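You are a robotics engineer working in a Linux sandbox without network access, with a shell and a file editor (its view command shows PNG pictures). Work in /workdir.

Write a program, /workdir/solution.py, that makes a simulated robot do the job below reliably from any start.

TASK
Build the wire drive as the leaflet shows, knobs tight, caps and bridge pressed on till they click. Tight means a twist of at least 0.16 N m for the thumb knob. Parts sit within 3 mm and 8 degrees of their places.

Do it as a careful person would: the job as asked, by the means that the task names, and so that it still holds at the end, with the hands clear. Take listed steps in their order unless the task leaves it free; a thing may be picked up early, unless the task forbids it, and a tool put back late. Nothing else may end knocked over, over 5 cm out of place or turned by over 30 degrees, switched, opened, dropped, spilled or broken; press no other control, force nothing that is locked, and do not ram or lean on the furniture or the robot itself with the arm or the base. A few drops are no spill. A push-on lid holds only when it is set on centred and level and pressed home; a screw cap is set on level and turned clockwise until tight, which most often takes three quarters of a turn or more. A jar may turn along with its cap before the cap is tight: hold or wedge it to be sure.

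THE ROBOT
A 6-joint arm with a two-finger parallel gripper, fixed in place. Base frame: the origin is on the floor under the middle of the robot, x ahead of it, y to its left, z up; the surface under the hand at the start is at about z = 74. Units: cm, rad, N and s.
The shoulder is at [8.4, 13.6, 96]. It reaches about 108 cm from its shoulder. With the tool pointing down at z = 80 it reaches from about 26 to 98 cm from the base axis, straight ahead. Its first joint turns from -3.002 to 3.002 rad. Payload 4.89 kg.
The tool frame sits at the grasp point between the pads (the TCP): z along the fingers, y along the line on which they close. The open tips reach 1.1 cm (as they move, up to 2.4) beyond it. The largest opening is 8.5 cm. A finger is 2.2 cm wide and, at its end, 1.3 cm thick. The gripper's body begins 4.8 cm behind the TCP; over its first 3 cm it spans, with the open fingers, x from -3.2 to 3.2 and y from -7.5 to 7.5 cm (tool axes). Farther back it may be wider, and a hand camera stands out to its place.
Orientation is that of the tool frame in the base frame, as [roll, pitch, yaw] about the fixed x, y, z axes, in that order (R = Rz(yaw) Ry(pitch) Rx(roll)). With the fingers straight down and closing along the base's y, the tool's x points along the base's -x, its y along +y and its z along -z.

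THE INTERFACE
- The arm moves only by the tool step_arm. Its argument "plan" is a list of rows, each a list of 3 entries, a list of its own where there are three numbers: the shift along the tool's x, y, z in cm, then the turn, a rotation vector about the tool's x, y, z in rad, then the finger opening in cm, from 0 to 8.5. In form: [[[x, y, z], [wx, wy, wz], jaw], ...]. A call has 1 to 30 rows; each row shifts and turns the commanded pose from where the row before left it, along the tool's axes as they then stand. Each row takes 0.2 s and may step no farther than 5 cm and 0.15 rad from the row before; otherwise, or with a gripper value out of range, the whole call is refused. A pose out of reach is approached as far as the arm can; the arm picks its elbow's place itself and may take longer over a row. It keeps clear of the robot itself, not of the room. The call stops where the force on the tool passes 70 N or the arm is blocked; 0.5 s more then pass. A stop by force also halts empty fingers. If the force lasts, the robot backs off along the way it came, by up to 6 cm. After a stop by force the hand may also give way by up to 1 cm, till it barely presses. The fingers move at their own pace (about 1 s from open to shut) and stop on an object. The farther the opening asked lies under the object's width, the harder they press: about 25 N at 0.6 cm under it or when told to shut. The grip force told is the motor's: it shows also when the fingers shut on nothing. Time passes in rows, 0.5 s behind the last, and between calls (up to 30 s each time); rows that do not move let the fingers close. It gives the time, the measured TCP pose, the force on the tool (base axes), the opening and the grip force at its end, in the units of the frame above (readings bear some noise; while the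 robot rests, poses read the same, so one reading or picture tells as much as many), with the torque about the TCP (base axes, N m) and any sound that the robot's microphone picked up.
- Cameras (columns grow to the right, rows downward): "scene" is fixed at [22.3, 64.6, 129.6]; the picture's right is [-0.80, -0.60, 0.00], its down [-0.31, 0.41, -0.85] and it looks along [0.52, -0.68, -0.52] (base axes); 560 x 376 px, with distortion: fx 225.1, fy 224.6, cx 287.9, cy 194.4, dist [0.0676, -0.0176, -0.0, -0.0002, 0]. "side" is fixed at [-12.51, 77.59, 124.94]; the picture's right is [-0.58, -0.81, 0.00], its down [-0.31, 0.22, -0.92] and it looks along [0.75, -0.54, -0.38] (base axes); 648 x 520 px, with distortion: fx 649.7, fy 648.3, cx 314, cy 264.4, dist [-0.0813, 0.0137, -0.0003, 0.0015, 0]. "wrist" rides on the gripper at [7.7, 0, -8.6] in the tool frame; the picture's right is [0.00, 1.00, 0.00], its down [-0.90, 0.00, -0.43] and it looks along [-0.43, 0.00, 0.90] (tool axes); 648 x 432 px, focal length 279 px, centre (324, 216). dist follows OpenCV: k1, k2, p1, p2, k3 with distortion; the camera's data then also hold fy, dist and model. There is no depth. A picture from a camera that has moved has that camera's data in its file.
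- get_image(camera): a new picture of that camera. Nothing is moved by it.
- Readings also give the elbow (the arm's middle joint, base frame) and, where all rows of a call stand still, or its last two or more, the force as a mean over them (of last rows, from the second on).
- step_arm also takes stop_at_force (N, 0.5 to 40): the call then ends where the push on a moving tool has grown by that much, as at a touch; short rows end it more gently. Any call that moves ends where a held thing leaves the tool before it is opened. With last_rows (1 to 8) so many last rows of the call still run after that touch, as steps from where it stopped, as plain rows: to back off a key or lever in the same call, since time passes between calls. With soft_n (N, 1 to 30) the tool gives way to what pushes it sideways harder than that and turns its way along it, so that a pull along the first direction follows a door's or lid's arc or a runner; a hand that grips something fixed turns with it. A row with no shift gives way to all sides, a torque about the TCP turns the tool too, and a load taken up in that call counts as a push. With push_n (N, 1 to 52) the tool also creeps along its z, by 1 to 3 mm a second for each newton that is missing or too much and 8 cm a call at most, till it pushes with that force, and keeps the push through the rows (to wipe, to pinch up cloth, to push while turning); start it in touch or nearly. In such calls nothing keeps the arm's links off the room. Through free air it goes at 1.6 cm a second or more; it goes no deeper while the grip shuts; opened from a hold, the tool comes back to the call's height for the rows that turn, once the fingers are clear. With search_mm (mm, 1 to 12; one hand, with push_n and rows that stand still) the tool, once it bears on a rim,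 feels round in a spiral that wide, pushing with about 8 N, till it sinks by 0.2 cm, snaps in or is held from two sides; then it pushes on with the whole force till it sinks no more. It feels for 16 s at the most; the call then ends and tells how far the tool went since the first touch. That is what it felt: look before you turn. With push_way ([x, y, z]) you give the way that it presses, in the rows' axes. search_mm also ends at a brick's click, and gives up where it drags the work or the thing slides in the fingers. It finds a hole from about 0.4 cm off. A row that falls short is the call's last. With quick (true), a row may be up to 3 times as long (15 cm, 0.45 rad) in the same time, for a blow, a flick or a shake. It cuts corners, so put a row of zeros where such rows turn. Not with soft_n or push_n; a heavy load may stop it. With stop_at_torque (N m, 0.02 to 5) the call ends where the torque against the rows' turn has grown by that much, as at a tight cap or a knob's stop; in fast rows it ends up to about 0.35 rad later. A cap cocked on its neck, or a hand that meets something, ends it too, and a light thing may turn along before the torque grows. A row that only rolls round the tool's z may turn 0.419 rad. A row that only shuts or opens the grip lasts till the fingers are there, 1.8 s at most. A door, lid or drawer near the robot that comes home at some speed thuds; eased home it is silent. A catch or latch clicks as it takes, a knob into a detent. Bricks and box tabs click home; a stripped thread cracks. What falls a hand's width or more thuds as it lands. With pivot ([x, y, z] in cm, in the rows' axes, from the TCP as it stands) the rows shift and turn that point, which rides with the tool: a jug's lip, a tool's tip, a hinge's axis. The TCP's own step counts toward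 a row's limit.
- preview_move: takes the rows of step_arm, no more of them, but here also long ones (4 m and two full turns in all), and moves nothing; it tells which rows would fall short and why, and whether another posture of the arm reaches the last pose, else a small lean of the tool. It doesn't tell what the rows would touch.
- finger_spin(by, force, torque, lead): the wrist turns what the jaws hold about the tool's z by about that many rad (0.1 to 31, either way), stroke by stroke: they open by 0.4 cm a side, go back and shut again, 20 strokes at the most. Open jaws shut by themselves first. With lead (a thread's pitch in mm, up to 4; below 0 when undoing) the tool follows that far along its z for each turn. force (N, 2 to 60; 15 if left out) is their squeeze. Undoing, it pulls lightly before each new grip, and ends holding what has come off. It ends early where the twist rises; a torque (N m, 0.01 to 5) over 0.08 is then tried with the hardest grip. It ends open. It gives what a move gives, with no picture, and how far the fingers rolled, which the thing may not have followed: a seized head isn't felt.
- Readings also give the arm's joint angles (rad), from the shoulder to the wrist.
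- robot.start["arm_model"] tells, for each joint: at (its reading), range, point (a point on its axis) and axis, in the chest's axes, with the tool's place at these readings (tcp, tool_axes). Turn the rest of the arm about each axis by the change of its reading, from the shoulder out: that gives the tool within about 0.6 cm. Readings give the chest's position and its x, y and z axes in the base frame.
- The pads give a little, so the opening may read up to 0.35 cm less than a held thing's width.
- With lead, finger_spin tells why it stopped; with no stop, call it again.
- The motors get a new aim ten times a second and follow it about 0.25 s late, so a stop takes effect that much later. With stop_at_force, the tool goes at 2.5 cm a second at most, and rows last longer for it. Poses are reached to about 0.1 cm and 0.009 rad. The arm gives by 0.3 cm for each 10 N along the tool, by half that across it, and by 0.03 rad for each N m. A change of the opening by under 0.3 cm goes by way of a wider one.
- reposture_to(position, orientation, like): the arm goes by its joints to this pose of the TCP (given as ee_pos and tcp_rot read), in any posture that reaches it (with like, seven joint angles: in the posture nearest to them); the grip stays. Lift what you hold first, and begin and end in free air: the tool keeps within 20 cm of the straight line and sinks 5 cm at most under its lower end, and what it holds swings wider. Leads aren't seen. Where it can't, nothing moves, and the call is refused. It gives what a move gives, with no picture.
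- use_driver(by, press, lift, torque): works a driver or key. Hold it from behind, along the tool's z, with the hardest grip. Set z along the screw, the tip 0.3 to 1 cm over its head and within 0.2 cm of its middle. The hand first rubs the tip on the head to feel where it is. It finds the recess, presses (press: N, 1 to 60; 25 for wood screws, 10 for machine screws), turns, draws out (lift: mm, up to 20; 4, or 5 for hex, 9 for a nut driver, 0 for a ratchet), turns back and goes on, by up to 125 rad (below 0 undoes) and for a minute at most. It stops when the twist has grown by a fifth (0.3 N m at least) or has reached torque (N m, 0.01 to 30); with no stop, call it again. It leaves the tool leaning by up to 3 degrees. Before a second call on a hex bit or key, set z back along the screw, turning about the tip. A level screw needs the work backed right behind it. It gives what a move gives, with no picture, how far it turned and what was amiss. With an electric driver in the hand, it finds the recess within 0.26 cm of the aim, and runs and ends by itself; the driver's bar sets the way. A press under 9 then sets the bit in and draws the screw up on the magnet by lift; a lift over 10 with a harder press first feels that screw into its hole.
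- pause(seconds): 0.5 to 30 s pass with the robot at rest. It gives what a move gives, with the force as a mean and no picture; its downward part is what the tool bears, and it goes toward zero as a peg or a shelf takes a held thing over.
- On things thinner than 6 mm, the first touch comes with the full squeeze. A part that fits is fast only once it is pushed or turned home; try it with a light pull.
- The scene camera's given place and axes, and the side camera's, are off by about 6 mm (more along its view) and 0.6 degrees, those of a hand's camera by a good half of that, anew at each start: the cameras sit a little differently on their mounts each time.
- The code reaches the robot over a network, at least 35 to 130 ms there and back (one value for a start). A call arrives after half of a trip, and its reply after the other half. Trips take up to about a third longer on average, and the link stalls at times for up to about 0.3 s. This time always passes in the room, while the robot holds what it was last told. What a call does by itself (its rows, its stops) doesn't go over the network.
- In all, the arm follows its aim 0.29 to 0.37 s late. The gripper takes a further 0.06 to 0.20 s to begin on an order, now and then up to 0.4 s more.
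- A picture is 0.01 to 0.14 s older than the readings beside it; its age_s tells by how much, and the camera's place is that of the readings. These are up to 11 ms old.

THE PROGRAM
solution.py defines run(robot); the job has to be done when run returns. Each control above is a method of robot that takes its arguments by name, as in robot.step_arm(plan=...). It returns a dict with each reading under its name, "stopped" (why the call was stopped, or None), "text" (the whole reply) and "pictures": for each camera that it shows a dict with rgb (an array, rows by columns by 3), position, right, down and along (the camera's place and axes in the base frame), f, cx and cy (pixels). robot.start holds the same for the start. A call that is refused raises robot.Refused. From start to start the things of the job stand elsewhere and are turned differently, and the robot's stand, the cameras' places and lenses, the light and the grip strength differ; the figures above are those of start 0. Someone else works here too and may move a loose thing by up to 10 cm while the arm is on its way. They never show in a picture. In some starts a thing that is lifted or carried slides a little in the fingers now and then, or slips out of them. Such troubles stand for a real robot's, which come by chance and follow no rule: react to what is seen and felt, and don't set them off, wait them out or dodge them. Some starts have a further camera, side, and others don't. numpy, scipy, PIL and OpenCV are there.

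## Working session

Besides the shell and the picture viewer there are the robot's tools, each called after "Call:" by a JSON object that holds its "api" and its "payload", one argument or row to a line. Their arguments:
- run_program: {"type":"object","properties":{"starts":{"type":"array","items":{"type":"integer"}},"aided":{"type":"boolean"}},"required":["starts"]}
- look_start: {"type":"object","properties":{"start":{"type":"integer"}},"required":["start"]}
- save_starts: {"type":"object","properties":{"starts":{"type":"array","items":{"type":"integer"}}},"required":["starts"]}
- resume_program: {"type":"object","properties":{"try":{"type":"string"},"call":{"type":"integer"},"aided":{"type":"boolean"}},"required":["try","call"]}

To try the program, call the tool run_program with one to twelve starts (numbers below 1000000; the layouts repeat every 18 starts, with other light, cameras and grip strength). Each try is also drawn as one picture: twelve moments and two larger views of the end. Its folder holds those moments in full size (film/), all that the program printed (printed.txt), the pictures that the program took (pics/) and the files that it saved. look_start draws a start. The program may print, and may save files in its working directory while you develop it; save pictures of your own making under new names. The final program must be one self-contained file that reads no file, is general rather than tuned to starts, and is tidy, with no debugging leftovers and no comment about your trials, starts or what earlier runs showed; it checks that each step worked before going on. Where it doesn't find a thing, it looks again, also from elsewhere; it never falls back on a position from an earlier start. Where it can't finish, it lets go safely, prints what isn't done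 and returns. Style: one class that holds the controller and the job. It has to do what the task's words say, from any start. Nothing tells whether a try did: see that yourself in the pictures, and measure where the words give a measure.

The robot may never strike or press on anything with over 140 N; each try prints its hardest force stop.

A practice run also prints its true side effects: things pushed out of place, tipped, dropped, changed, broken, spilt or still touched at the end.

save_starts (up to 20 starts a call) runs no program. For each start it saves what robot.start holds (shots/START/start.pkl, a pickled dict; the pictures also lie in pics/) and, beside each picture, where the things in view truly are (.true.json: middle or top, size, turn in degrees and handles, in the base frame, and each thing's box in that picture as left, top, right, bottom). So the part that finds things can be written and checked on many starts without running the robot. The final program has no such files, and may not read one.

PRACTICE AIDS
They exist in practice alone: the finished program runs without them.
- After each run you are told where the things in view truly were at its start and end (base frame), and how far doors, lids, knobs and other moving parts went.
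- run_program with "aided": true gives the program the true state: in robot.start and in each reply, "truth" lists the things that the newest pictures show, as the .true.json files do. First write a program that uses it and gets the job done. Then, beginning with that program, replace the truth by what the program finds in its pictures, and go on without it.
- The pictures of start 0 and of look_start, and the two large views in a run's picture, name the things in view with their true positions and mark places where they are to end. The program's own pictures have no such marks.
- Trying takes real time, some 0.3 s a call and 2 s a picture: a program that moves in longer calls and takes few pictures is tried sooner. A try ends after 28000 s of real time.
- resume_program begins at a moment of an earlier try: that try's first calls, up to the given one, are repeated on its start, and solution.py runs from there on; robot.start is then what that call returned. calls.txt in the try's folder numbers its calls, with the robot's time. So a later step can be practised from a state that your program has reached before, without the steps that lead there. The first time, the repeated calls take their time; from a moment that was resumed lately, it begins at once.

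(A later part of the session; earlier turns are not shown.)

Call:
{"api": "run_program", "payload": {
  "starts": [18]
}}

```text
start 18: the program ran to its end; ended at 197 s after 144 calls; force stops 0; side effects: none; picture: runs/005_start18/film.png
truly, at the start (base frame, cm): inlet guide middle [74.4, 53.7, 75.3], turned -41.0 degrees; middle guide middle [63.3, 2.7, 75.3], turned -35.0 degrees; outlet guide middle [74.5, 19.0, 75.3], turned 164.0 degrees; drive roll middle [44.7, 41.6, 74.6], turned -28.0 degrees; left red arm middle [73.4, 30.6, 75.7], turned 8.0 degrees; pressure roll middle [63.2, 52.4, 74.6], turned -133.0 degrees; tensioner middle [58.0, 45.1, 74.9], turned 90.0 degrees; drive roll middle [47.5, -12.1, 74.6], turned 169.0 degrees; right red arm middle [49.1, 25.4, 75.7], turned 57.0 degrees; pressure roll middle [76.8, -6.3, 74.6], turned 83.0 degrees; tensioner middle [70.7, -20.9, 74.9], turned 161.0 degrees; thumb knob middle [85.1, 47.3, 75.0], turned -97.0 degrees; yellow cap middle [60.6, 37.6, 74.6], turned -60.0 degrees; thumb knob middle [56.3, -7.5, 75.0], turned 23.0 degrees; yellow cap middle [58.6, -2.8, 74.6], turned -95.0 degrees; green bridge middle [78.2, 43.1, 74.8], turned -159.0 degrees
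truly, at the end (base frame, cm): inlet guide middle [74.4, 53.7, 75.3], turned -41.0 degrees; middle guide middle [63.3, 2.7, 75.3], turned -35.0 degrees; outlet guide middle [74.5, 19.0, 75.3], turned 164.0 degrees; drive roll middle [44.7, 41.6, 74.6], turned -28.0 degrees; left red arm middle [73.4, 30.6, 75.7], turned 8.0 degrees; pressure roll middle [63.2, 52.4, 74.6], turned -133.0 degrees; tensioner middle [58.0, 45.1, 74.9], turned 90.0 degrees; drive roll middle [47.5, -12.1, 74.6], turned 169.0 degrees; right red arm middle [49.1, 25.4, 75.7], turned 57.0 degrees; pressure roll middle [76.8, -6.3, 74.6], turned 83.0 degrees; tensioner middle [70.7, -20.9, 74.9], turned 161.0 degrees; thumb knob middle [85.1, 47.3, 75.0], turned -97.0 degrees; yellow cap middle [60.6, 37.6, 74.6], turned -60.0 degrees; thumb knob middle [56.3, -7.5, 75.0], turned 23.0 degrees; yellow cap middle [58.6, -2.8, 74.6], turned -95.0 degrees; green bridge middle [78.2, 43.1, 74.8], turned -159.0 degrees
 [0.0, 1.0, 0.0], [0.0, 0.0, 1.0]]
stopped in row 10: the force on the tool changed by as much as was asked; the commanded pose now lies on the row's line, as far along as the tool got
[48.02  2.12 76.36] [0.4, -0.8, -0.2]
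up2 [ 0.11 -0.02  1.95] [48.13  2.1  78.31] [-3.142, -0.014, 3.14]
go [48.  2. 78.] err [0.13 0.08 0.02] [ 0.     0.014 -0.002] None t 183.7 [-0.5, -0.3, -0.6] 4.48 [-0.272, 0.279, 0.0, 2.367, 2.632, 1.574, -0.271]
go [48.  2. 73.] err [0.09 0.07 3.19] [ 0.     0.014 -0.002] stopped in row 12: the force on the tool changed by as much as was asked; the commanded pose now lies on the row's line, as far along as the tool got t 186.6 [0.3, -0.7, 1.2] 4.48 [-0.272, 0.335, 0.0, 2.377, 2.697, 1.574, -0.271]
time: 186.6
ee_pos: [48.09, 2.07, 76.19]
tcp_rot: [-3.142, -0.014, 3.14]
ft_force: [0.3, -0.7, 1.2]
wrist_torque: [0.01, -0.04, 0.02]
width: 4.48
grip_force: 0.2
joint angles: [-0.272, 0.335, 0.0, 2.377, 2.697, 1.574, -0.271]
elbow: [19.67, -3.29, 136.02]
joints allow a turn about the tool's z of: [3.316, -2.793]
chest position: [0.0, -0.02, 96.01]
chest axes: [[1.0, 0.0, 0.0], [0.0, 1.0, 0.0], [0.0, 0.0, 1.0]]
stopped in row 12: the force on the tool changed by as much as was asked; the commanded pose now lies on the row's line, as far along as the tool got
[48.09  2.07 76.19] [0.8, 0.1, 0.5]
up2 [ 0.04 -0.01  1.89] [48.13  2.06 78.08] [-3.142, -0.014, 3.14]
go [48.  2. 78.] err [0.07 0.11 0.03] [ 0.     0.014 -0.002] None t 190.8 [0.7, 0.5, 1.1] 8.48 [-0.271, 0.279, 0.0, 2.368, 2.632, 1.574, -0.269]
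go [48.  2. 73.] err [0.03 0.07 2.09] [ 0.     0.014 -0.002] stopped in row 17: the force on the tool changed by as much as was asked; the commanded pose now lies on the row's line, as far along as the tool got t 194.9 [1.2, 0.4, 1.8] 8.53 [-0.272, 0.368, 0.0, 2.382, 2.737, 1.574, -0.271]
time: 194.9
ee_pos: [48.03, 2.07, 75.09]
tcp_rot: [-3.142, -0.014, 3.14]
ft_force: [1.2, 0.4, 1.8]
wrist_torque: [-0.01, -0.05, 0.02]
width: 8.53
grip_force: 0.7
joint angles: [-0.272, 0.368, 0.0, 2.382, 2.737, 1.574, -0.271]
elbow: [21.08, -3.35, 135.93]
joints allow a turn about the tool's z of: [3.316, -2.793]
chest position: [0.0, -0.02, 96.01]
chest axes: [[1.0, 0.0, 0.0], [0.0, 1.0, 0.0], [0.0, 0.0, 1.0]]
stopped in row 17: the force on the tool changed by as much as was asked; the commanded pose now lies on the row's line, as far along as the tool got
[48.03  2.07 75.09] [0.7, 0.1, 1.1]
up2 [-0.11  0.01  2.02] [47.92  2.08 77.11] [-3.142, -0.014, 3.14]
```

```bash
cd /workdir; d=$(ls -d runs/* | tail -1); echo $d; cut -c1-200 $d/printed.txt | grep -v -E "^(chest|elbow|joint|grip_f|wrist_t)" | awk 'NR<12 || NR>55'
```

```text
runs/005_start18
go [50.63  2.   88.86] err [ 0.13  0.19 -0.02] [0.001 0.    0.   ] None t 1.8 [-0.5, 1.1, -0.6] 8.53 [-0.255, 0.066, 0.0, 2.208, 2.274, 1.569, -0.255]
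go [43.19  2.   88.3 ] err [0.22 0.07 0.12] [-0.001  0.013  0.001] None t 3.5 [0.0, 0.2, 0.4] 8.53 [-0.457, -0.218, 0.0, 2.744, 2.971, 1.363, -0.412]
go [50.63 -5.12 87.04] err [0.21 0.02 0.13] [-0.001  0.016  0.003] None t 5.5 [-0.5, 0.0, -0.7] 8.53 [-0.635, 0.18, 0.0, 2.122, 1.977, 1.185, -0.698]
go [50.63  9.12 87.04] err [ 0.37  0.06 -0.2 ] [-0.005  0.017  0.002] None t 7.9 [0.0, 0.4, 0.4] 8.53 [0.161, 0.257, 0.0, 2.114, 2.265, 2.066, 0.18]
go [48.45  4.59 88.86] err [ 0.26 -0.04 -0.1 ] [-0.005  0.015 -0.   ] None t 11.5 [0.0, 0.1, 0.1] 8.53 [-0.208, 0.031, 0.0, 2.244, 2.262, 1.578, -1.607]
go [48.45 -1.4  88.7 ] err [ 0.26  0.14 -0.13] [0.002 0.016 0.005] None t 12.9 [-0.3, 0.4, -0.3] 8.53 [-0.55, 0.063, 0.0, 2.208, 2.039, 1.239, -1.991]
go [45.75  3.36 88.86] err [ 0.31 -0.02 -0.13] [-0.003  0.016 -0.001] None t 16.1 [-0.2, 0.8, -0.5] 8.53 [-0.253, -0.037, 0.0, 2.313, 2.262, 1.576, -2.852]
go [51.71  3.36 88.56] err [ 0.23  0.1  -0.24] [-0.003  0.015  0.001] None t 17.6 [-1.2, -0.6, 0.6] 8.53 [-0.178, 0.302, 0.0, 1.869, 1.765, 1.646, -2.763]
go [48.45 -0.59 88.86] err [ 0.25  0.01 -0.13] [-0.002  0.012  0.002] None t 25.5 [0.0, -0.5, -0.5] 8.53 [-0.328, 0.024, 0.0, 2.251, 2.265, 1.576, 1.068]
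go [48.45  5.4  88.7 ] err [0.25 0.2  0.  ] [-0.002  0.017  0.003] None t 27.1 [0.4, 0.2, -0.3] 8.53 [0.038, 0.119, 0.0, 2.208, 2.295, 1.972, 1.438]
go [45.75  0.64 88.86] err [ 0.23 -0.05 -0.02] [-0.005  0.016 -0.001] None t 30.3 [-0.2, -1.0, 0.4] 8.53 [-0.321, -0.045, 0.0, 2.318, 2.258, 1.58, 2.279]
go [50.  0. 85.] err [ 0.36  0.04 -0.2 ] [0.002 0.016 0.008] None t 128.8 [-0.1, 1.0, 0.3] 8.53 [-0.304, 0.147, 0.0, 2.253, 2.384, 1.574, -0.311]
go [50.  0. 85.] err [ 0.36  0.04 -0.2 ] [ 0.002  0.015 -0.002] None t 130.8 [0.1, -0.1, 0.5] 6.03 [-0.304, 0.147, 0.0, 2.253, 2.384, 1.574, -0.302]
go [50.  0. 85.] err [ 0.36  0.04 -0.2 ] [ 0.002  0.015 -0.002] None t 132.8 [-0.1, 0.8, -0.7] 4.5 [-0.304, 0.147, 0.0, 2.253, 2.384, 1.574, -0.302]
go [50.  0. 85.] err [ 0.36  0.04 -0.2 ] [ 0.002  0.015 -0.002] None t 134.8 [-0.9, 0.1, 0.2] 2.99 [-0.304, 0.147, 0.0, 2.253, 2.384, 1.574, -0.302]
go [50.  0. 85.] err [ 0.36  0.04 -0.2 ] [ 0.002  0.015 -0.002] None t 136.6 [-0.2, 0.8, 0.2] 1.99 [-0.304, 0.147, 0.0, 2.253, 2.384, 1.574, -0.302]
go [50.  0. 85.] err [ 0.36  0.04 -0.2 ] [ 0.002  0.015 -0.002] None t 138.6 [0.7, -0.4, 0.3] 1.21 [-0.304, 0.147, 0.0, 2.253, 2.384, 1.574, -0.302]
go [50.  0. 85.] err [ 0.36  0.04 -0.2 ] [ 0.002  0.015 -0.002] None t 140.6 [0.5, 0.5, -1.1] 0.03 [-0.304, 0.147, 0.0, 2.253, 2.384, 1.574, -0.302]
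go [50.13 -0.13 85.64] err [ 0.25  0.03 -0.13] [ 0.002  0.015 -0.002] None t 141.6 [-0.6, 0.4, 0.1] 0.03 [-0.307, 0.131, 0.0, 2.246, 2.361, 1.574, -0.305]
go [50.1  -0.54 85.36] err [ 0.28  0.03 -0.14] [ 0.002  0.015 -0.002] None t 142.6 [-0.4, 0.0, 0.4] 0.03 [-0.316, 0.138, 0.0, 2.248, 2.37, 1.574, -0.314]
go [51.3   0.95 84.3 ] err [ 0.17 -0.03 -0.21] [ 0.     0.017 -0.002] None t 143.5 [0.2, -0.5, -0.6] 0.03 [-0.276, 0.187, 0.0, 2.231, 2.4, 1.576, -0.274]
go [48.73 -0.62 85.04] err [ 0.16  0.07 -0.12] [ 0.002  0.014 -0.002] None t 144.5 [-0.7, 0.1, -1.2] 0.03 [-0.33, 0.11, 0.0, 2.292, 2.389, 1.573, -0.328]
go [47.67 -0.22 83.75] err [ 0.19  0.02 -0.06] [ 0.     0.015 -0.002] None t 145.4 [-0.5, 0.7, -0.4] 0.03 [-0.328, 0.117, 0.0, 2.332, 2.435, 1.574, -0.326]
go [49.27 -0.54 84.68] err [ 0.22  0.07 -0.05] [ 0.     0.017 -0.002] None t 146.5 [0.1, -0.1, 1.2] 0.03 [-0.321, 0.131, 0.0, 2.278, 2.393, 1.576, -0.319]
go [50.41  1.04 84.87] err [ 0.11  0.03 -0.03] [ 0.     0.015 -0.002] None t 147.4 [0.7, -0.1, -1.0] 0.03 [-0.279, 0.15, 0.0, 2.248, 2.381, 1.576, -0.278]
go [51.37 -0.67 85.35] err [ 0.2  -0.06 -0.16] [ 0.002  0.015 -0.002] None t 148.3 [0.7, 0.0, -0.2] 0.03 [-0.312, 0.164, 0.0, 2.217, 2.365, 1.574, -0.311]
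go [50.9   0.09 84.26] err [ 0.29 -0.1  -0.02] [ 0.     0.015 -0.002] None t 149.3 [0.4, 0.3, -1.3] 0.03 [-0.298, 0.176, 0.0, 2.236, 2.398, 1.574, -0.297]
go [49.08 -0.46 85.22] err [ 0.23 -0.05  0.01] [ 0.002  0.014 -0.002] None t 150.2 [-1.0, 0.6, 0.0] 0.03 [-0.325, 0.113, 0.0, 2.278, 2.377, 1.574, -0.323]
go [48.99 -0.21 84.84] err [ 0.17 -0.   -0.03] [ 0.     0.015 -0.002] None t 151.2 [0.0, -0.6, 0.4] 0.03 [-0.318, 0.12, 0.0, 2.285, 2.389, 1.574, -0.316]
go [50.54  0.21 85.36] err [ 0.23  0.01 -0.05] [ 0.     0.015 -0.002] None t 152.1 [0.0, 0.0, -0.2] 0.03 [-0.297, 0.143, 0.0, 2.236, 2.365, 1.576, -0.295]
go [49.93 -0.01 85.08] err [ 0.25 -0.02 -0.05] [ 0.002  0.015 -0.002] None t 153.1 [-0.4, 0.6, -0.3] 0.03 [-0.307, 0.138, 0.0, 2.257, 2.379, 1.574, -0.305]
go [50.15 -0.13 85.15] err [ 0.14  0.01 -0.01] [ 0.     0.015 -0.002] None t 154.0 [-1.1, -0.7, 0.3] 0.03 [-0.307, 0.138, 0.0, 2.251, 2.374, 1.574, -0.305]
go [50.13  0.08 85.03] err [ 0.2   0.01 -0.1 ] [ 0.     0.015 -0.002] None t 155.0 [0.3, -0.3, 0.8] 0.03 [-0.302, 0.143, 0.0, 2.253, 2.381, 1.574, -0.3]
go [49.97  0.15 85.2 ] err [ 0.16  0.01 -0.17] [ 0.     0.015 -0.002] None t 155.9 [-1.0, 1.3, 1.3] 0.03 [-0.304, 0.136, 0.0, 2.257, 2.379, 1.574, -0.3]
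go [50.18  0.13 85.04] err [ 0.11  0.05 -0.19] [ 0.     0.015 -0.002] None t 156.8 [0.9, -0.3, -0.8] 0.03 [-0.3, 0.143, 0.0, 2.255, 2.382, 1.574, -0.298]
go [49.88 -0.   85.07] err [ 0.13  0.07 -0.21] [ 0.002  0.015 -0.002] None t 157.8 [0.2, 1.0, 0.3] 0.03 [-0.305, 0.138, 0.0, 2.262, 2.384, 1.574, -0.304]
go [49.87  0.04 85.04] err [ 0.13  0.04 -0.18] [ 0.     0.015 -0.002] None t 158.8 [1.2, -0.4, 0.4] 0.03 [-0.305, 0.138, 0.0, 2.262, 2.384, 1.574, -0.304]
go [50.07 -0.12 84.93] err [ 0.22  0.09 -0.19] [ 0.002  0.015 -0.002] None t 159.7 [-0.1, 0.3, -0.5] 0.03 [-0.305, 0.147, 0.0, 2.255, 2.386, 1.574, -0.304]
go [49.96 -0.12 85.17] err [ 0.33  0.07 -0.13] [ 0.     0.015 -0.002] None t 160.7 [0.6, 0.6, 0.2] 0.03 [-0.305, 0.14, 0.0, 2.253, 2.377, 1.574, -0.304]
go [49.95  0.03 84.97] err [ 0.23  0.01 -0.1 ] [ 0.     0.015 -0.002] None t 161.6 [-0.1, 0.1, 0.0] 0.03 [-0.305, 0.141, 0.0, 2.257, 2.382, 1.574, -0.304]
go [50.16  0.13 85.06] err [ 0.26  0.03 -0.12] [ 0.     0.015 -0.002] None t 162.6 [0.3, -0.5, 0.4] 0.03 [-0.3, 0.143, 0.0, 2.25, 2.379, 1.574, -0.298]
go [49.78  0.01 85.07] err [ 0.2   0.1  -0.11] [ 0.002  0.015 -0.002] None t 163.5 [0.6, -1.3, -0.1] 0.03 [-0.305, 0.134, 0.0, 2.262, 2.382, 1.574, -0.304]
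go [48.  2. 78.] err [-0.02  0.11 -0.15] [ 0.002  0.015 -0.002] None t 165.2 [0.0, -0.4, -0.5] 0.03 [-0.272, 0.281, 0.0, 2.37, 2.637, 1.574, -0.271]
go [48.  2. 73.] err [0.05 0.03 3.41] [ 0.     0.015 -0.002] stopped in row 10: the force on the tool changed by as much as was asked; the commanded pose now lies on the row's line, as far along as th
time: 167.9
ee_pos: [48.05, 2.03, 76.41]
tcp_rot: [-3.142, -0.015, 3.14]
ft_force: [-1.0, 0.5, 0.3]
width: 0.03
stopped in row 10: the force on the tool changed by as much as was asked; the commanded pose now lies on the row's line, as far along as the tool got
[48.05  2.03 76.42] [-0.5, -0.2, 0.7]
up2 [0.   0.02 2.09] [48.05  2.05 78.51] [-3.142, -0.015, 3.14]
go [48.  2. 78.] err [0.04 0.04 0.01] [ 0.     0.015 -0.002] None t 171.4 [-0.1, 0.3, -0.4] 1.49 [-0.274, 0.279, 0.0, 2.368, 2.632, 1.574, -0.271]
go [48.  2. 73.] err [0.03 0.04 3.44] [ 0.     0.015 -0.002] stopped in row 10: the force on the tool changed by as much as was asked; the commanded pose now lies on the row's line, as far along as th
time: 174.0
ee_pos: [48.03, 2.04, 76.44]
tcp_rot: [-3.142, -0.015, 3.14]
ft_force: [-0.6, 0.4, -0.3]
width: 1.49
stopped in row 10: the force on the tool changed by as much as was asked; the commanded pose now lies on the row's line, as far along as the tool got
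[48.03  2.04 76.44] [0.4, 0.1, -0.5]
up2 [0.17 0.18 2.01] [48.2   2.22 78.45] [-3.142, -0.015, 3.14]
go [48.  2. 78.] err [ 0.09  0.18 -0.04] [ 0.     0.015 -0.002] None t 177.6 [-0.8, 0.0, 1.0] 3.0 [-0.269, 0.281, 0.0, 2.367, 2.634, 1.574, -0.267]
go [48.  2. 73.] err [0.01 0.12 3.36] [ 0.     0.015 -0.002] stopped in row 10: the force on the tool changed by as much as was asked; the commanded pose now lies on the row's line, as far along as th
time: 180.2
ee_pos: [48.01, 2.12, 76.36]
tcp_rot: [-3.142, -0.015, 3.14]
ft_force: [0.0, -0.1, 1.1]
width: 3.0
stopped in row 10: the force on the tool changed by as much as was asked; the commanded pose now lies on the row's line, as far along as the tool got
[48.02  2.12 76.36] [0.4, -0.8, -0.2]
up2 [ 0.11 -0.02  1.95] [48.13  2.1  78.31] [-3.142, -0.014, 3.14]
go [48.  2. 78.] err [0.13 0.08 0.02] [ 0.     0.014 -0.002] None t 183.7 [-0.5, -0.3, -0.6] 4.48 [-0.272, 0.279, 0.0, 2.367, 2.632, 1.574, -0.271]
go [48.  2. 73.] err [0.09 0.07 3.19] [ 0.     0.014 -0.002] stopped in row 12: the force on the tool changed by as much as was asked; the commanded pose now lies on the row's line, as far along as th
time: 186.6
ee_pos: [48.09, 2.07, 76.19]
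tcp_rot: [-3.142, -0.014, 3.14]
ft_force: [0.3, -0.7, 1.2]
width: 4.48
stopped in row 12: the force on the tool changed by as much as was asked; the commanded pose now lies on the row's line, as far along as the tool got
[48.09  2.07 76.19] [0.8, 0.1, 0.5]
up2 [ 0.04 -0.01  1.89] [48.13  2.06 78.08] [-3.142, -0.014, 3.14]
go [48.  2. 78.] err [0.07 0.11 0.03] [ 0.     0.014 -0.002] None t 190.8 [0.7, 0.5, 1.1] 8.48 [-0.271, 0.279, 0.0, 2.368, 2.632, 1.574, -0.269]
go [48.  2. 73.] err [0.03 0.07 2.09] [ 0.     0.014 -0.002] stopped in row 17: the force on the tool changed by as much as was asked; the commanded pose now lies on the row's line, as far along as th
time: 194.9
ee_pos: [48.03, 2.07, 75.09]
tcp_rot: [-3.142, -0.014, 3.14]
ft_force: [1.2, 0.4, 1.8]
width: 8.53
stopped in row 17: the force on the tool changed by as much as was asked; the commanded pose now lies on the row's line, as far along as the tool got
[48.03  2.07 75.09] [0.7, 0.1, 1.1]
up2 [-0.11  0.01  2.02] [47.92  2.08 77.11] [-3.142, -0.014, 3.14]
```

```bash
cd /workdir; python3 dev/cal0.py runs/005_start18/log.pkl | head -18; python3 - <<'E'
import cv2, numpy as np, pickle
L=pickle.load(open('runs/005_start18/log.pkl','rb'))
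print([(i,l['tag']) for i,l in enumerate(L)][11:])
ims=[cv2.rotate(l['pic']['rgb'][:,:,::-1],cv2.ROTATE_180) for l in L]
def g(im): return (255*(im/255.)**0.6).astype(np.uint8)
cv2.imwrite('a.png',np.vstack([cv2.resize(g(ims[k][120:350,0:648]),None,fx=2.6,fy=2.6,interpolation=cv2.INTER_CUBIC) for k in (11,12)]))
E
```

```text
5134 [ 1.0970e-01  1.3660e-01  4.0900e-02 -2.7000e-03 -4.9000e-03 -2.0000e-03
  7.3947e+01] 0.011018071001641871 0.03658828639666967
 with f [ 1.11300e-01  1.35300e-01  2.67000e-02 -2.70000e-03 -5.00000e-03
 -2.00000e-03  7.39454e+01  2.04500e-01] 0.011114610494372457
5305 [ 1.12500e-01  1.35500e-01  4.00000e-02 -2.70000e-03 -5.00000e-03
 -2.10000e-03  7.39469e+01] 0.010825990811830444 0.035917067005865284
 with f [ 1.1350e-01  1.3470e-01  3.1600e-02 -2.7000e-03 -5.0000e-03 -2.1000e-03
  7.3946e+01  1.1820e-01] 0.010846281322931084
0 cal 498 [ 0.009 -0.011] [0.023 0.018]
1 cal 340 [-0.007 -0.001] [0.022 0.022]
2 cal 430 [ 0.023 -0.003] [0.017 0.021]
3 cal 584 [ 0.002 -0.008] [0.016 0.018]
4 cal 426 [-0.032  0.022] [0.027 0.018]
5 cal 485 [ 0.008 -0.006] [0.024 0.016]
6 cal 547 [-0.005 -0.005] [0.018 0.017]
7 cal 553 [0.003 0.009] [0.016 0.019]
8 cal 458 [0.03  0.002] [0.022 0.019]
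9 cal 504 [-0.006  0.   ] [0.024 0.024]
[(11, 'baseT_-8'), (12, 'baseT_0'), (13, 'baseT_8'), (14, 'base_-8.2'), (15, 'base_-4.2'), (16, 'base_0'), (17, 'base_4.2'), (18, 'base_8.2'), (19, 'baseS'), (20, 'baseS'), (21, 'side[49.1, 25.4, 75.7]'), (22, 'side[44.7, 41.6, 74.6]'), (23, 'side[58, 45.1, 74.9]'), (24, 'side[60.6, 37.6, 74.6]'), (25, 'side[74.4, 53.7, 75.3]'), (26, 'side[78.2, 43.1, 74.8]'), (27, 'side[70.7, -20.9, 74.9]'), (28, 'side[56.3, -7.5, 75]'), (29, 'side[63.3, 2.7, 75.3]'), (30, 'jaw8.5'), (31, 'jaw6'), (32, 'jaw4.5'), (33, 'jaw3'), (34, 'jaw2'), (35, 'jaw1.2'), (36, 'jaw0')]
```

View /workdir/a.png

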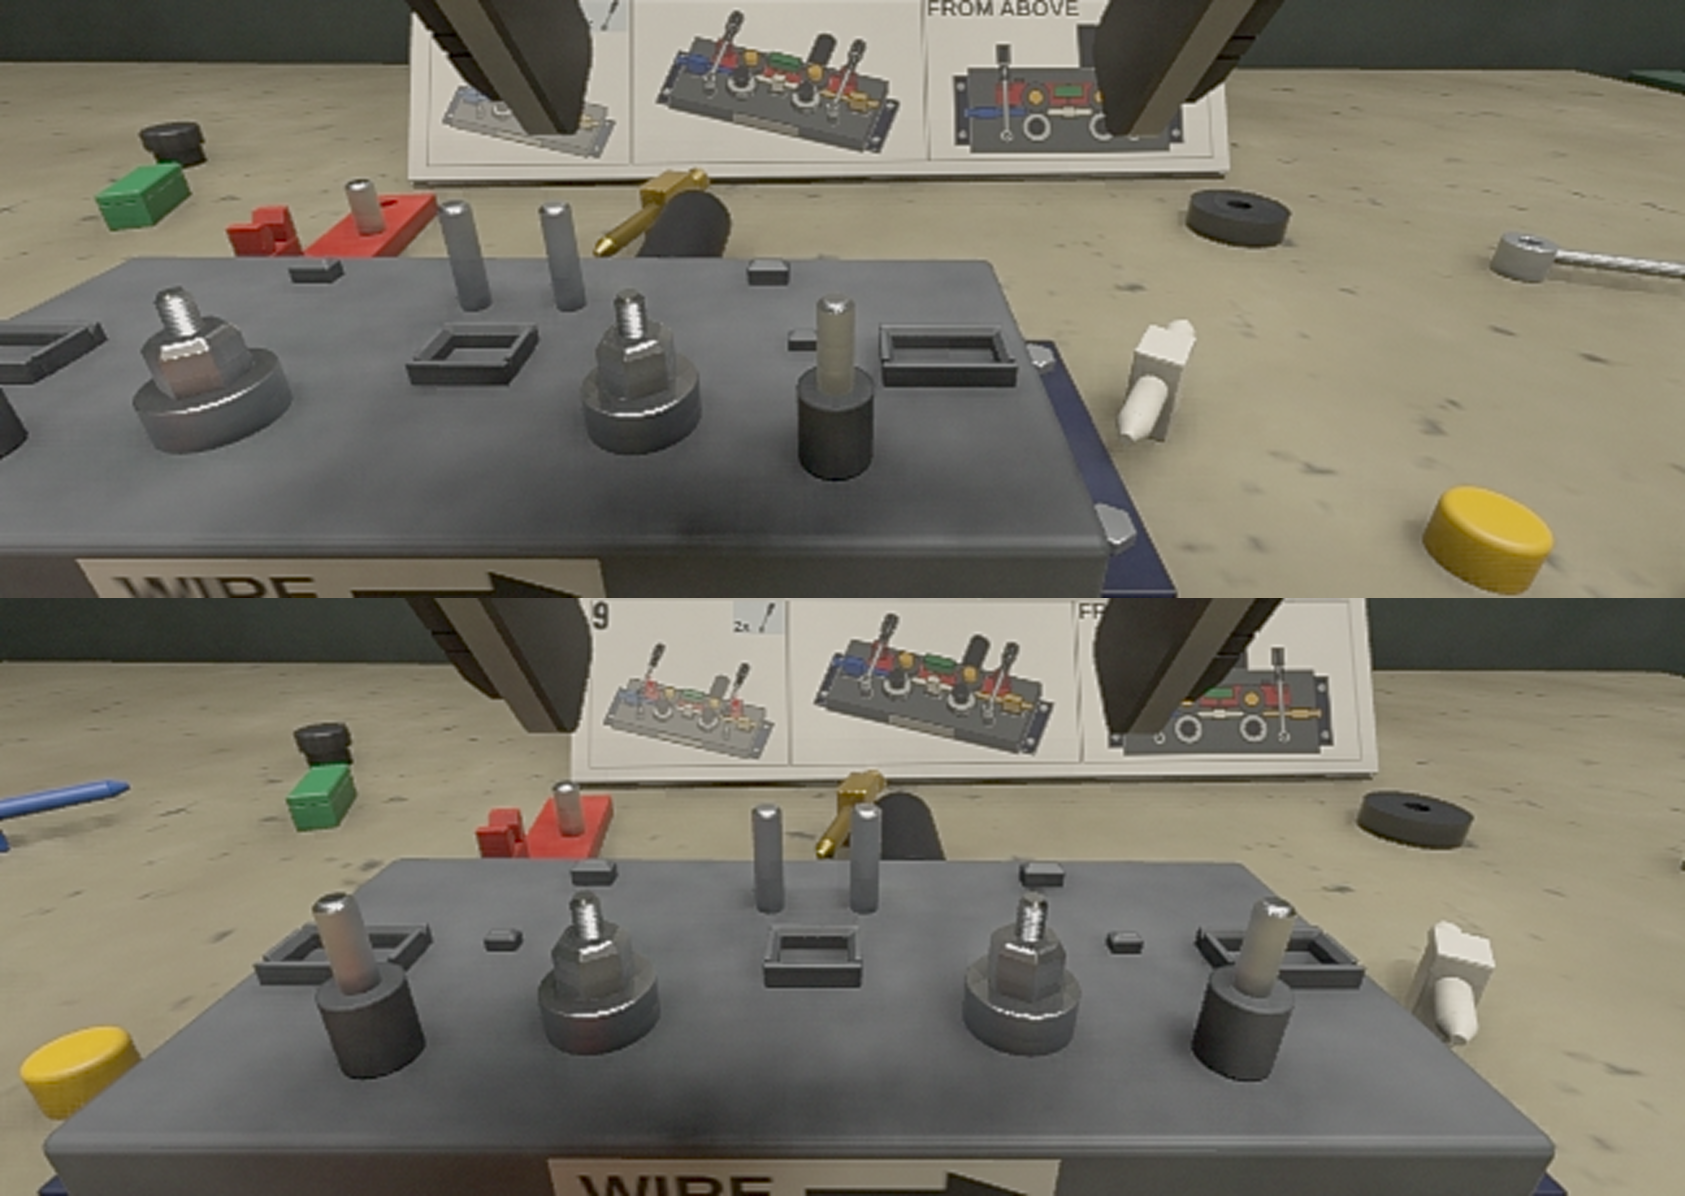

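```bash
cd /workdir; cat > dev/geo.py <<'E'
import numpy as np, cv2, pickle
from scipy.spatial.transform import Rotation as Rot
np.set_printoptions(suppress=True, linewidth=200)
CAL18=np.array([0.1125,0.1355,0.04,-0.0027,-0.005,-0.0021])
class V:
    def __init__(s,pic,x=CAL18):
        A=np.array([pic['right'],pic['down'],pic['along']]).T
        U,_,Vt=np.linalg.svd(A); A=U@Vt
        s.c=pic['position']+A@x[:3]; s.A=A@Rot.from_rotvec(x[3:6]).as_matrix(); s.f=pic['f']; s.pp=np.array([pic['cx'],pic['cy']]); s.rgb=pic['rgb']
    def proj(s,P):
        q=(np.asarray(P,float)-s.c)@s.A; return s.pp+s.f*q[...,:2]/q[...,2:]
    def ray(s,u,v):
        d=s.A@np.r_[(np.array([u,v])-s.pp)/s.f,1]; return d/np.linalg.norm(d)
    def onz(s,u,v,z):
        d=s.ray(u,v); return s.c+d*(z-s.c[2])/d[2]
    def ortho(s,O,U,W,nu,nv):
        g=np.asarray(O)+np.arange(nu)[None,:,None]*np.asarray(U)+np.arange(nv)[:,None,None]*np.asarray(W)
        uv=s.proj(g).astype(np.float32)
        return cv2.remap(s.rgb,uv[...,0],uv[...,1],cv2.INTER_CUBIC)
def tri(obs):
    A=np.zeros((3,3));b=np.zeros(3)
    for w,u,v in obs:
        d=w.ray(u,v);M=np.eye(3)-np.outer(d,d);A+=M;b+=M@w.c
    return np.linalg.solve(A,b)
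def gam(im,g=0.6): return (255*(im/255.)**g).astype(np.uint8)
def panel(w,O,U,W,ur,vr,s=60,g=0.6):
    """ortho with cm ticks; U right, W up"""
    O=np.array(O,float);U=np.array(U,float);W=np.array(W,float)
    im=gam(w.ortho(O+U*ur[0]+W*vr[1],U/s,-W/s,int((ur[1]-ur[0])*s),int((vr[1]-vr[0])*s)),g)[:,:,::-1].copy()
    for u in range(int(np.ceil(ur[0])),int(ur[1])+1):
        for v in range(int(np.ceil(vr[0])),int(vr[1])+1):
            x=int(round((u-ur[0])*s));y=int(round((vr[1]-v)*s)); cv2.drawMarker(im,(x,y),(255,255,0),cv2.MARKER_CROSS,7,1)
            if v==int(np.ceil(vr[0])): cv2.putText(im,str(u),(x-5,im.shape[0]-4),0,0.4,(255,255,255),1)
            if u==int(np.ceil(ur[0])): cv2.putText(im,str(v),(2,y+4),0,0.4,(255,255,255),1)
    return im
E
python3 - <<'E'
import sys; sys.path.insert(0,'dev')
from geo import *
L=pickle.load(open('runs/005_start18/log.pkl','rb')); W=[V(l['pic']) for l in L]
def ob(X,Y):
    k=11+int(Y//598); Y=Y%598
    return W[k],647-((X+.5)/2.6-.5),431-(120+(Y+.5)/2.6-.5)
for n,a,b in [('BLcorner',(132,258),(398,859)),('BRcorner',(989,262),(1243,864)),('FRcorner',(1108,545),(1553,1147)),('pinL',(455,204),(767,806)),('pinR',(555,206),(867,807)),('studL',(174,292),(584,897)),('studR',(630,294),(1034,898)),('postR',(836,299),(1278,903)),('pinLfoot',(475,304),(770,905)),('pocketMfrontLfoot',(412,383),(765,986)),('pocketMfrontRfoot',(511,384),(860,986))]:
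    print(n,tri([ob(*a),ob(*b)]).round(2))
E
```

```text
BLcorner [67.26 33.1  76.99]
BRcorner [67.4   6.63 76.88]
FRcorner [56.44  6.56 76.71]
pinL [64.67 21.3  79.87]
pinR [64.58 18.67 79.88]
studL [59.83 24.57 79.87]
studR [59.77 15.47 79.91]
postR [58.52 11.38 80.52]
pinLfoot [64.5  21.3  76.98]
pocketMfrontLfoot [60.87 21.11 76.94]
pocketMfrontRfoot [60.97 18.9  76.86]
```

```bash
cd /workdir; python3 - <<'E'
import sys; sys.path.insert(0,'dev')
from geo import *
L=pickle.load(open('runs/005_start18/log.pkl','rb')); W=[V(l['pic']) for l in L]
O=[61.85,20.0,76.95];U=[0,-1,0];Vv=[1,0,0]
a=panel(W[15],O,U,Vv,(-1.5,15.5),(-6.5,6.5),s=56)
b=panel(W[17],O,U,Vv,(-15.5,1.5),(-6.5,6.5),s=56)
# vertical planes
c=panel(W[12],[59.8,20,76.95],U,[0,0,1],(-10,7),(-1,4.5),s=56)
d=panel(W[12],[64.6,20,76.95],U,[0,0,1],(-10,7),(-1,4.5),s=56)
cv2.imwrite('a.png',np.vstack([np.hstack([b,a]),np.hstack([c,d])]))
E
```

```text
(no output)
```

View /workdir/a.png

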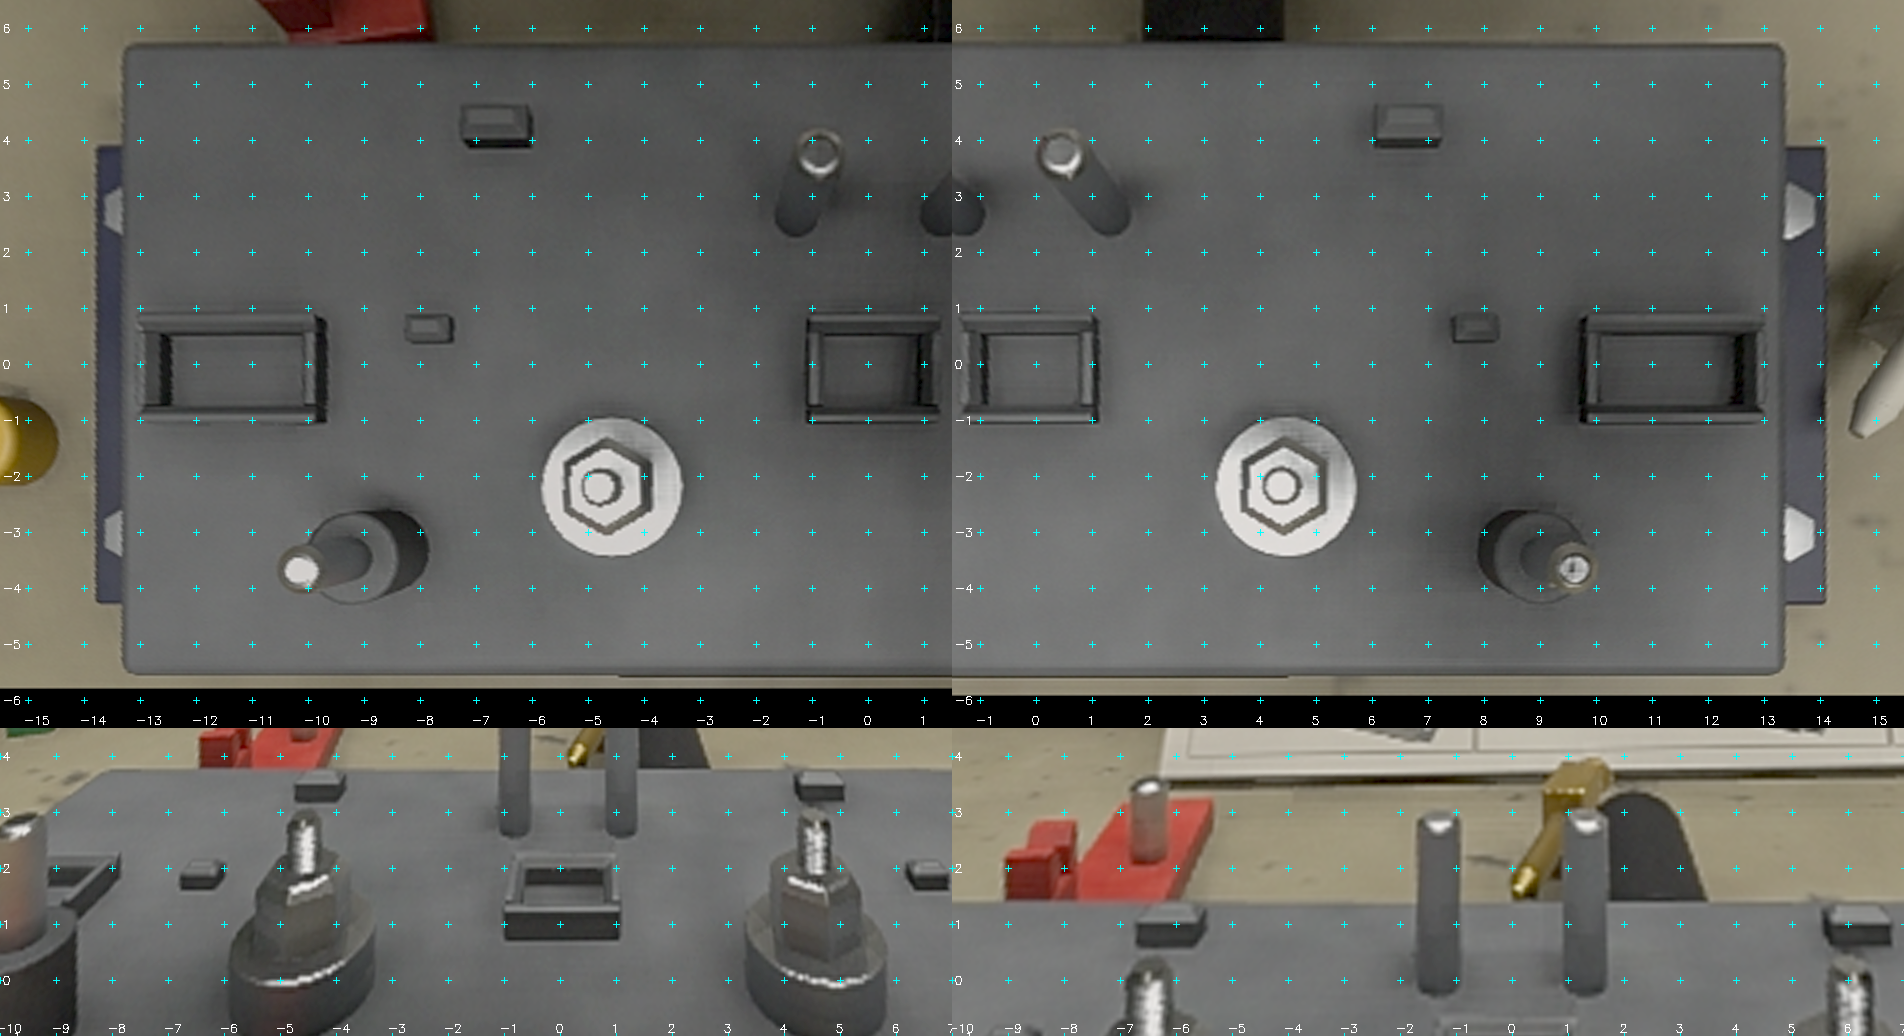

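```bash
cd /workdir; python3 - <<'E'
import sys; sys.path.insert(0,'dev')
from geo import *
L=pickle.load(open('runs/005_start18/log.pkl','rb')); W=[V(l['pic']) for l in L]
L4=pickle.load(open('runs/004_start18/log.pkl','rb')); W4=[V(l['pic']) for l in L4]
def fr(deg): a=np.radians(deg); return np.array([np.cos(a),np.sin(a),0]),np.array([-np.sin(a),np.cos(a),0])
Z=np.array([0,0,1.]);t=73.95;s=62
U,Y=fr(57); c=np.array([49.1,25.4,t])
r1=np.hstack([panel(W4[30],c+Z*0.8,U,Y,(-6,6),(-2,2.5),s),panel(W[21],c+Y*1.0,U,Z,(-6,6),(-0.5,4),s),panel(W[28],[56.3,-7.5,t],[0,-1,0],Z,(-3,3),(-1,3.5),s)])
U,Y=fr(-41); c=np.array([74.4,53.7,t])
r2=np.hstack([panel(W4[23],c+Z*1.6,U,Y,(-6,6),(-2,2),s),panel(W[25],c,U,Z,(-6,6),(-0.5,3.5),s),panel(W[24],[60.6,37.6,t],[0,-1,0],Z,(-3,3),(-1,3),s)])
U,Y=fr(-35); c=np.array([63.3,2.7,t])
U2,Y2=fr(-159); c2=np.array([78.2,43.1,t])
r3=np.hstack([panel(W4[34],c+Z*1.6,U,Y,(-4,4),(-2,2),s),panel(W[29],c,U,Z,(-4,4),(-0.5,3.5),s),panel(W[26],c2+0.8*Y2,U2,Z,(-4,4),(-1,3),s),panel(W[22],[44.7,41.6,t],[0,-1,0],Z,(-3,3),(-1,3),s)])
U,Y=fr(180); c=np.array([58,45.1,t])
r4=np.hstack([panel(W4[26],c+Z*0.9,U,Y,(-7.5,7.5),(-2,2),s),panel(W[23],c,U,Z,(-7.5,7.5),(-1,3),s)])
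cv2.imwrite('a.png',np.vstack([r1,r2,r3,r4]))
E
```

```text
(no output)
```

View /workdir/a.png

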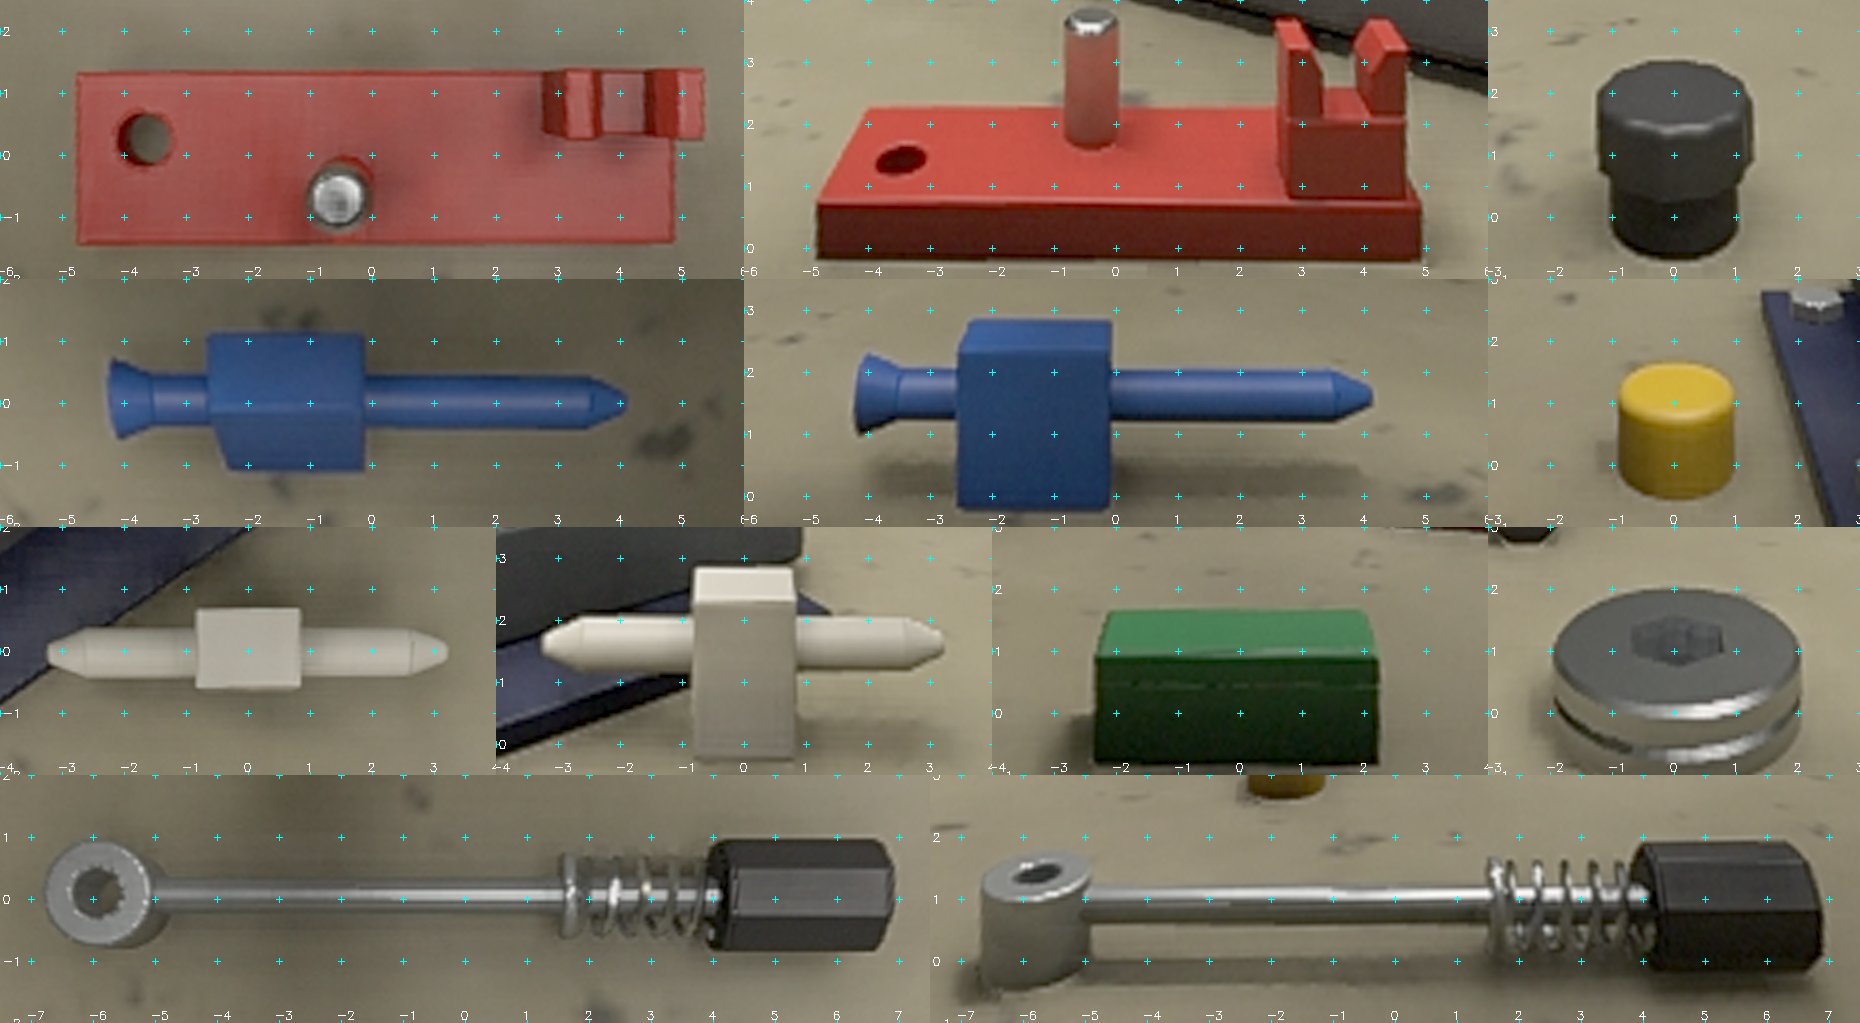

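```bash
cd /workdir; cat > dev/truth.py <<'E'
import json,pickle,numpy as np
def things(i):
    T={}
    for c in ['scene','wrist','side']:
        try: t=json.load(open(f'/workdir/shots/{i%18}/pics/000_{c}.true.json'))
        except: continue
        for th in t['things']: T[(th['name'],tuple(th['centre']))]=th
    return list(T.values())
E
python3 - <<'E'
import sys; sys.path.insert(0,'dev')
from truth import *
for i in range(18):
    o=[]
    for t in things(i):
        x,y,_=t['centre']; r=np.hypot(x-6,y)
        if r>88:
            a=np.degrees(np.arctan2(y,x-6)-np.arcsin(13.4/r)); yaw=t['yaw']+(90 if t['name']=='tensioner' else 0)
            o.append(f"{t['name']} ({x},{y}) r{r:.0f} a{(yaw-a+90)%180-90:.0f}")
    print(i,'; '.join(o))
E
```

```text
0 thumb knob (85.1,47.3) r92 a60
1 
2 drive roll (76.1,64.9) r96 a37; tensioner (92.0,46.6) r98 a-5; thumb knob (83.5,57.1) r96 a-14
3 inlet guide (86.7,52.0) r96 a60; middle guide (87.1,-38.1) r90 a-3; right red arm (94.8,-31.2) r94 a40; green bridge (98.3,37.0) r99 a-11
4 
5 left red arm (68.1,77.3) r99 a-71; pressure roll (57.0,77.2) r93 a60; thumb knob (78.0,67.4) r99 a72
6 
7 inlet guide (68.1,73.1) r96 a29; drive roll (84.4,50.5) r93 a-21; tensioner (61.3,71.1) r90 a48
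8 tensioner (80.0,59.3) r95 a-59
9 left red arm (80.6,58.5) r95 a7
10 left red arm (88.5,48.1) r95 a55
11 thumb knob (74.0,71.0) r98 a51
12 inlet guide (92.2,27.9) r91 a69; pressure roll (94.4,57.1) r105 a-21; yellow cap (94.1,43.6) r98 a90; green bridge (84.3,42.7) r89 a87
13 tensioner (66.8,73.4) r95 a-34; thumb knob (77.6,60.3) r94 a-43
14 green bridge (87.7,45.7) r94 a43
15 left red arm (88.3,41.7) r92 a88; yellow cap (67.4,73.0) r95 a-58; green bridge (81.0,65.0) r99 a67
16 thumb knob (70.0,64.3) r91 a80; green bridge (78.8,56.7) r92 a-68
17 left red arm (86.6,42.9) r91 a6; tensioner (78.9,61.4) r95 a-8; pressure roll (93.0,-17.6) r89 a23; yellow cap (74.6,71.9) r99 a-44
```

```bash
cd /workdir; python3 - <<'E'
import sys; sys.path.insert(0,'dev')
from geo import *
L=pickle.load(open('runs/005_start18/log.pkl','rb')); W=[V(l['pic']) for l in L]
top=np.hstack([gam(W[k].rgb[200:],0.45)[:,:,::-1] for k in (30,33,36)])
ps=[]
for k in (33,35):
    l=L[k];R=l['R']
    ps.append(panel(W[k],l['p']+1.1*R[:,0],R[:,1],R[:,2],(-7,7),(-5,3),s=69,g=0.4))
b=np.hstack(ps); b=cv2.copyMakeBorder(b,0,0,0,top.shape[1]-b.shape[1],0)
cv2.imwrite('a.png',np.vstack([top,b]))
E
```

```text
(no output)
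```

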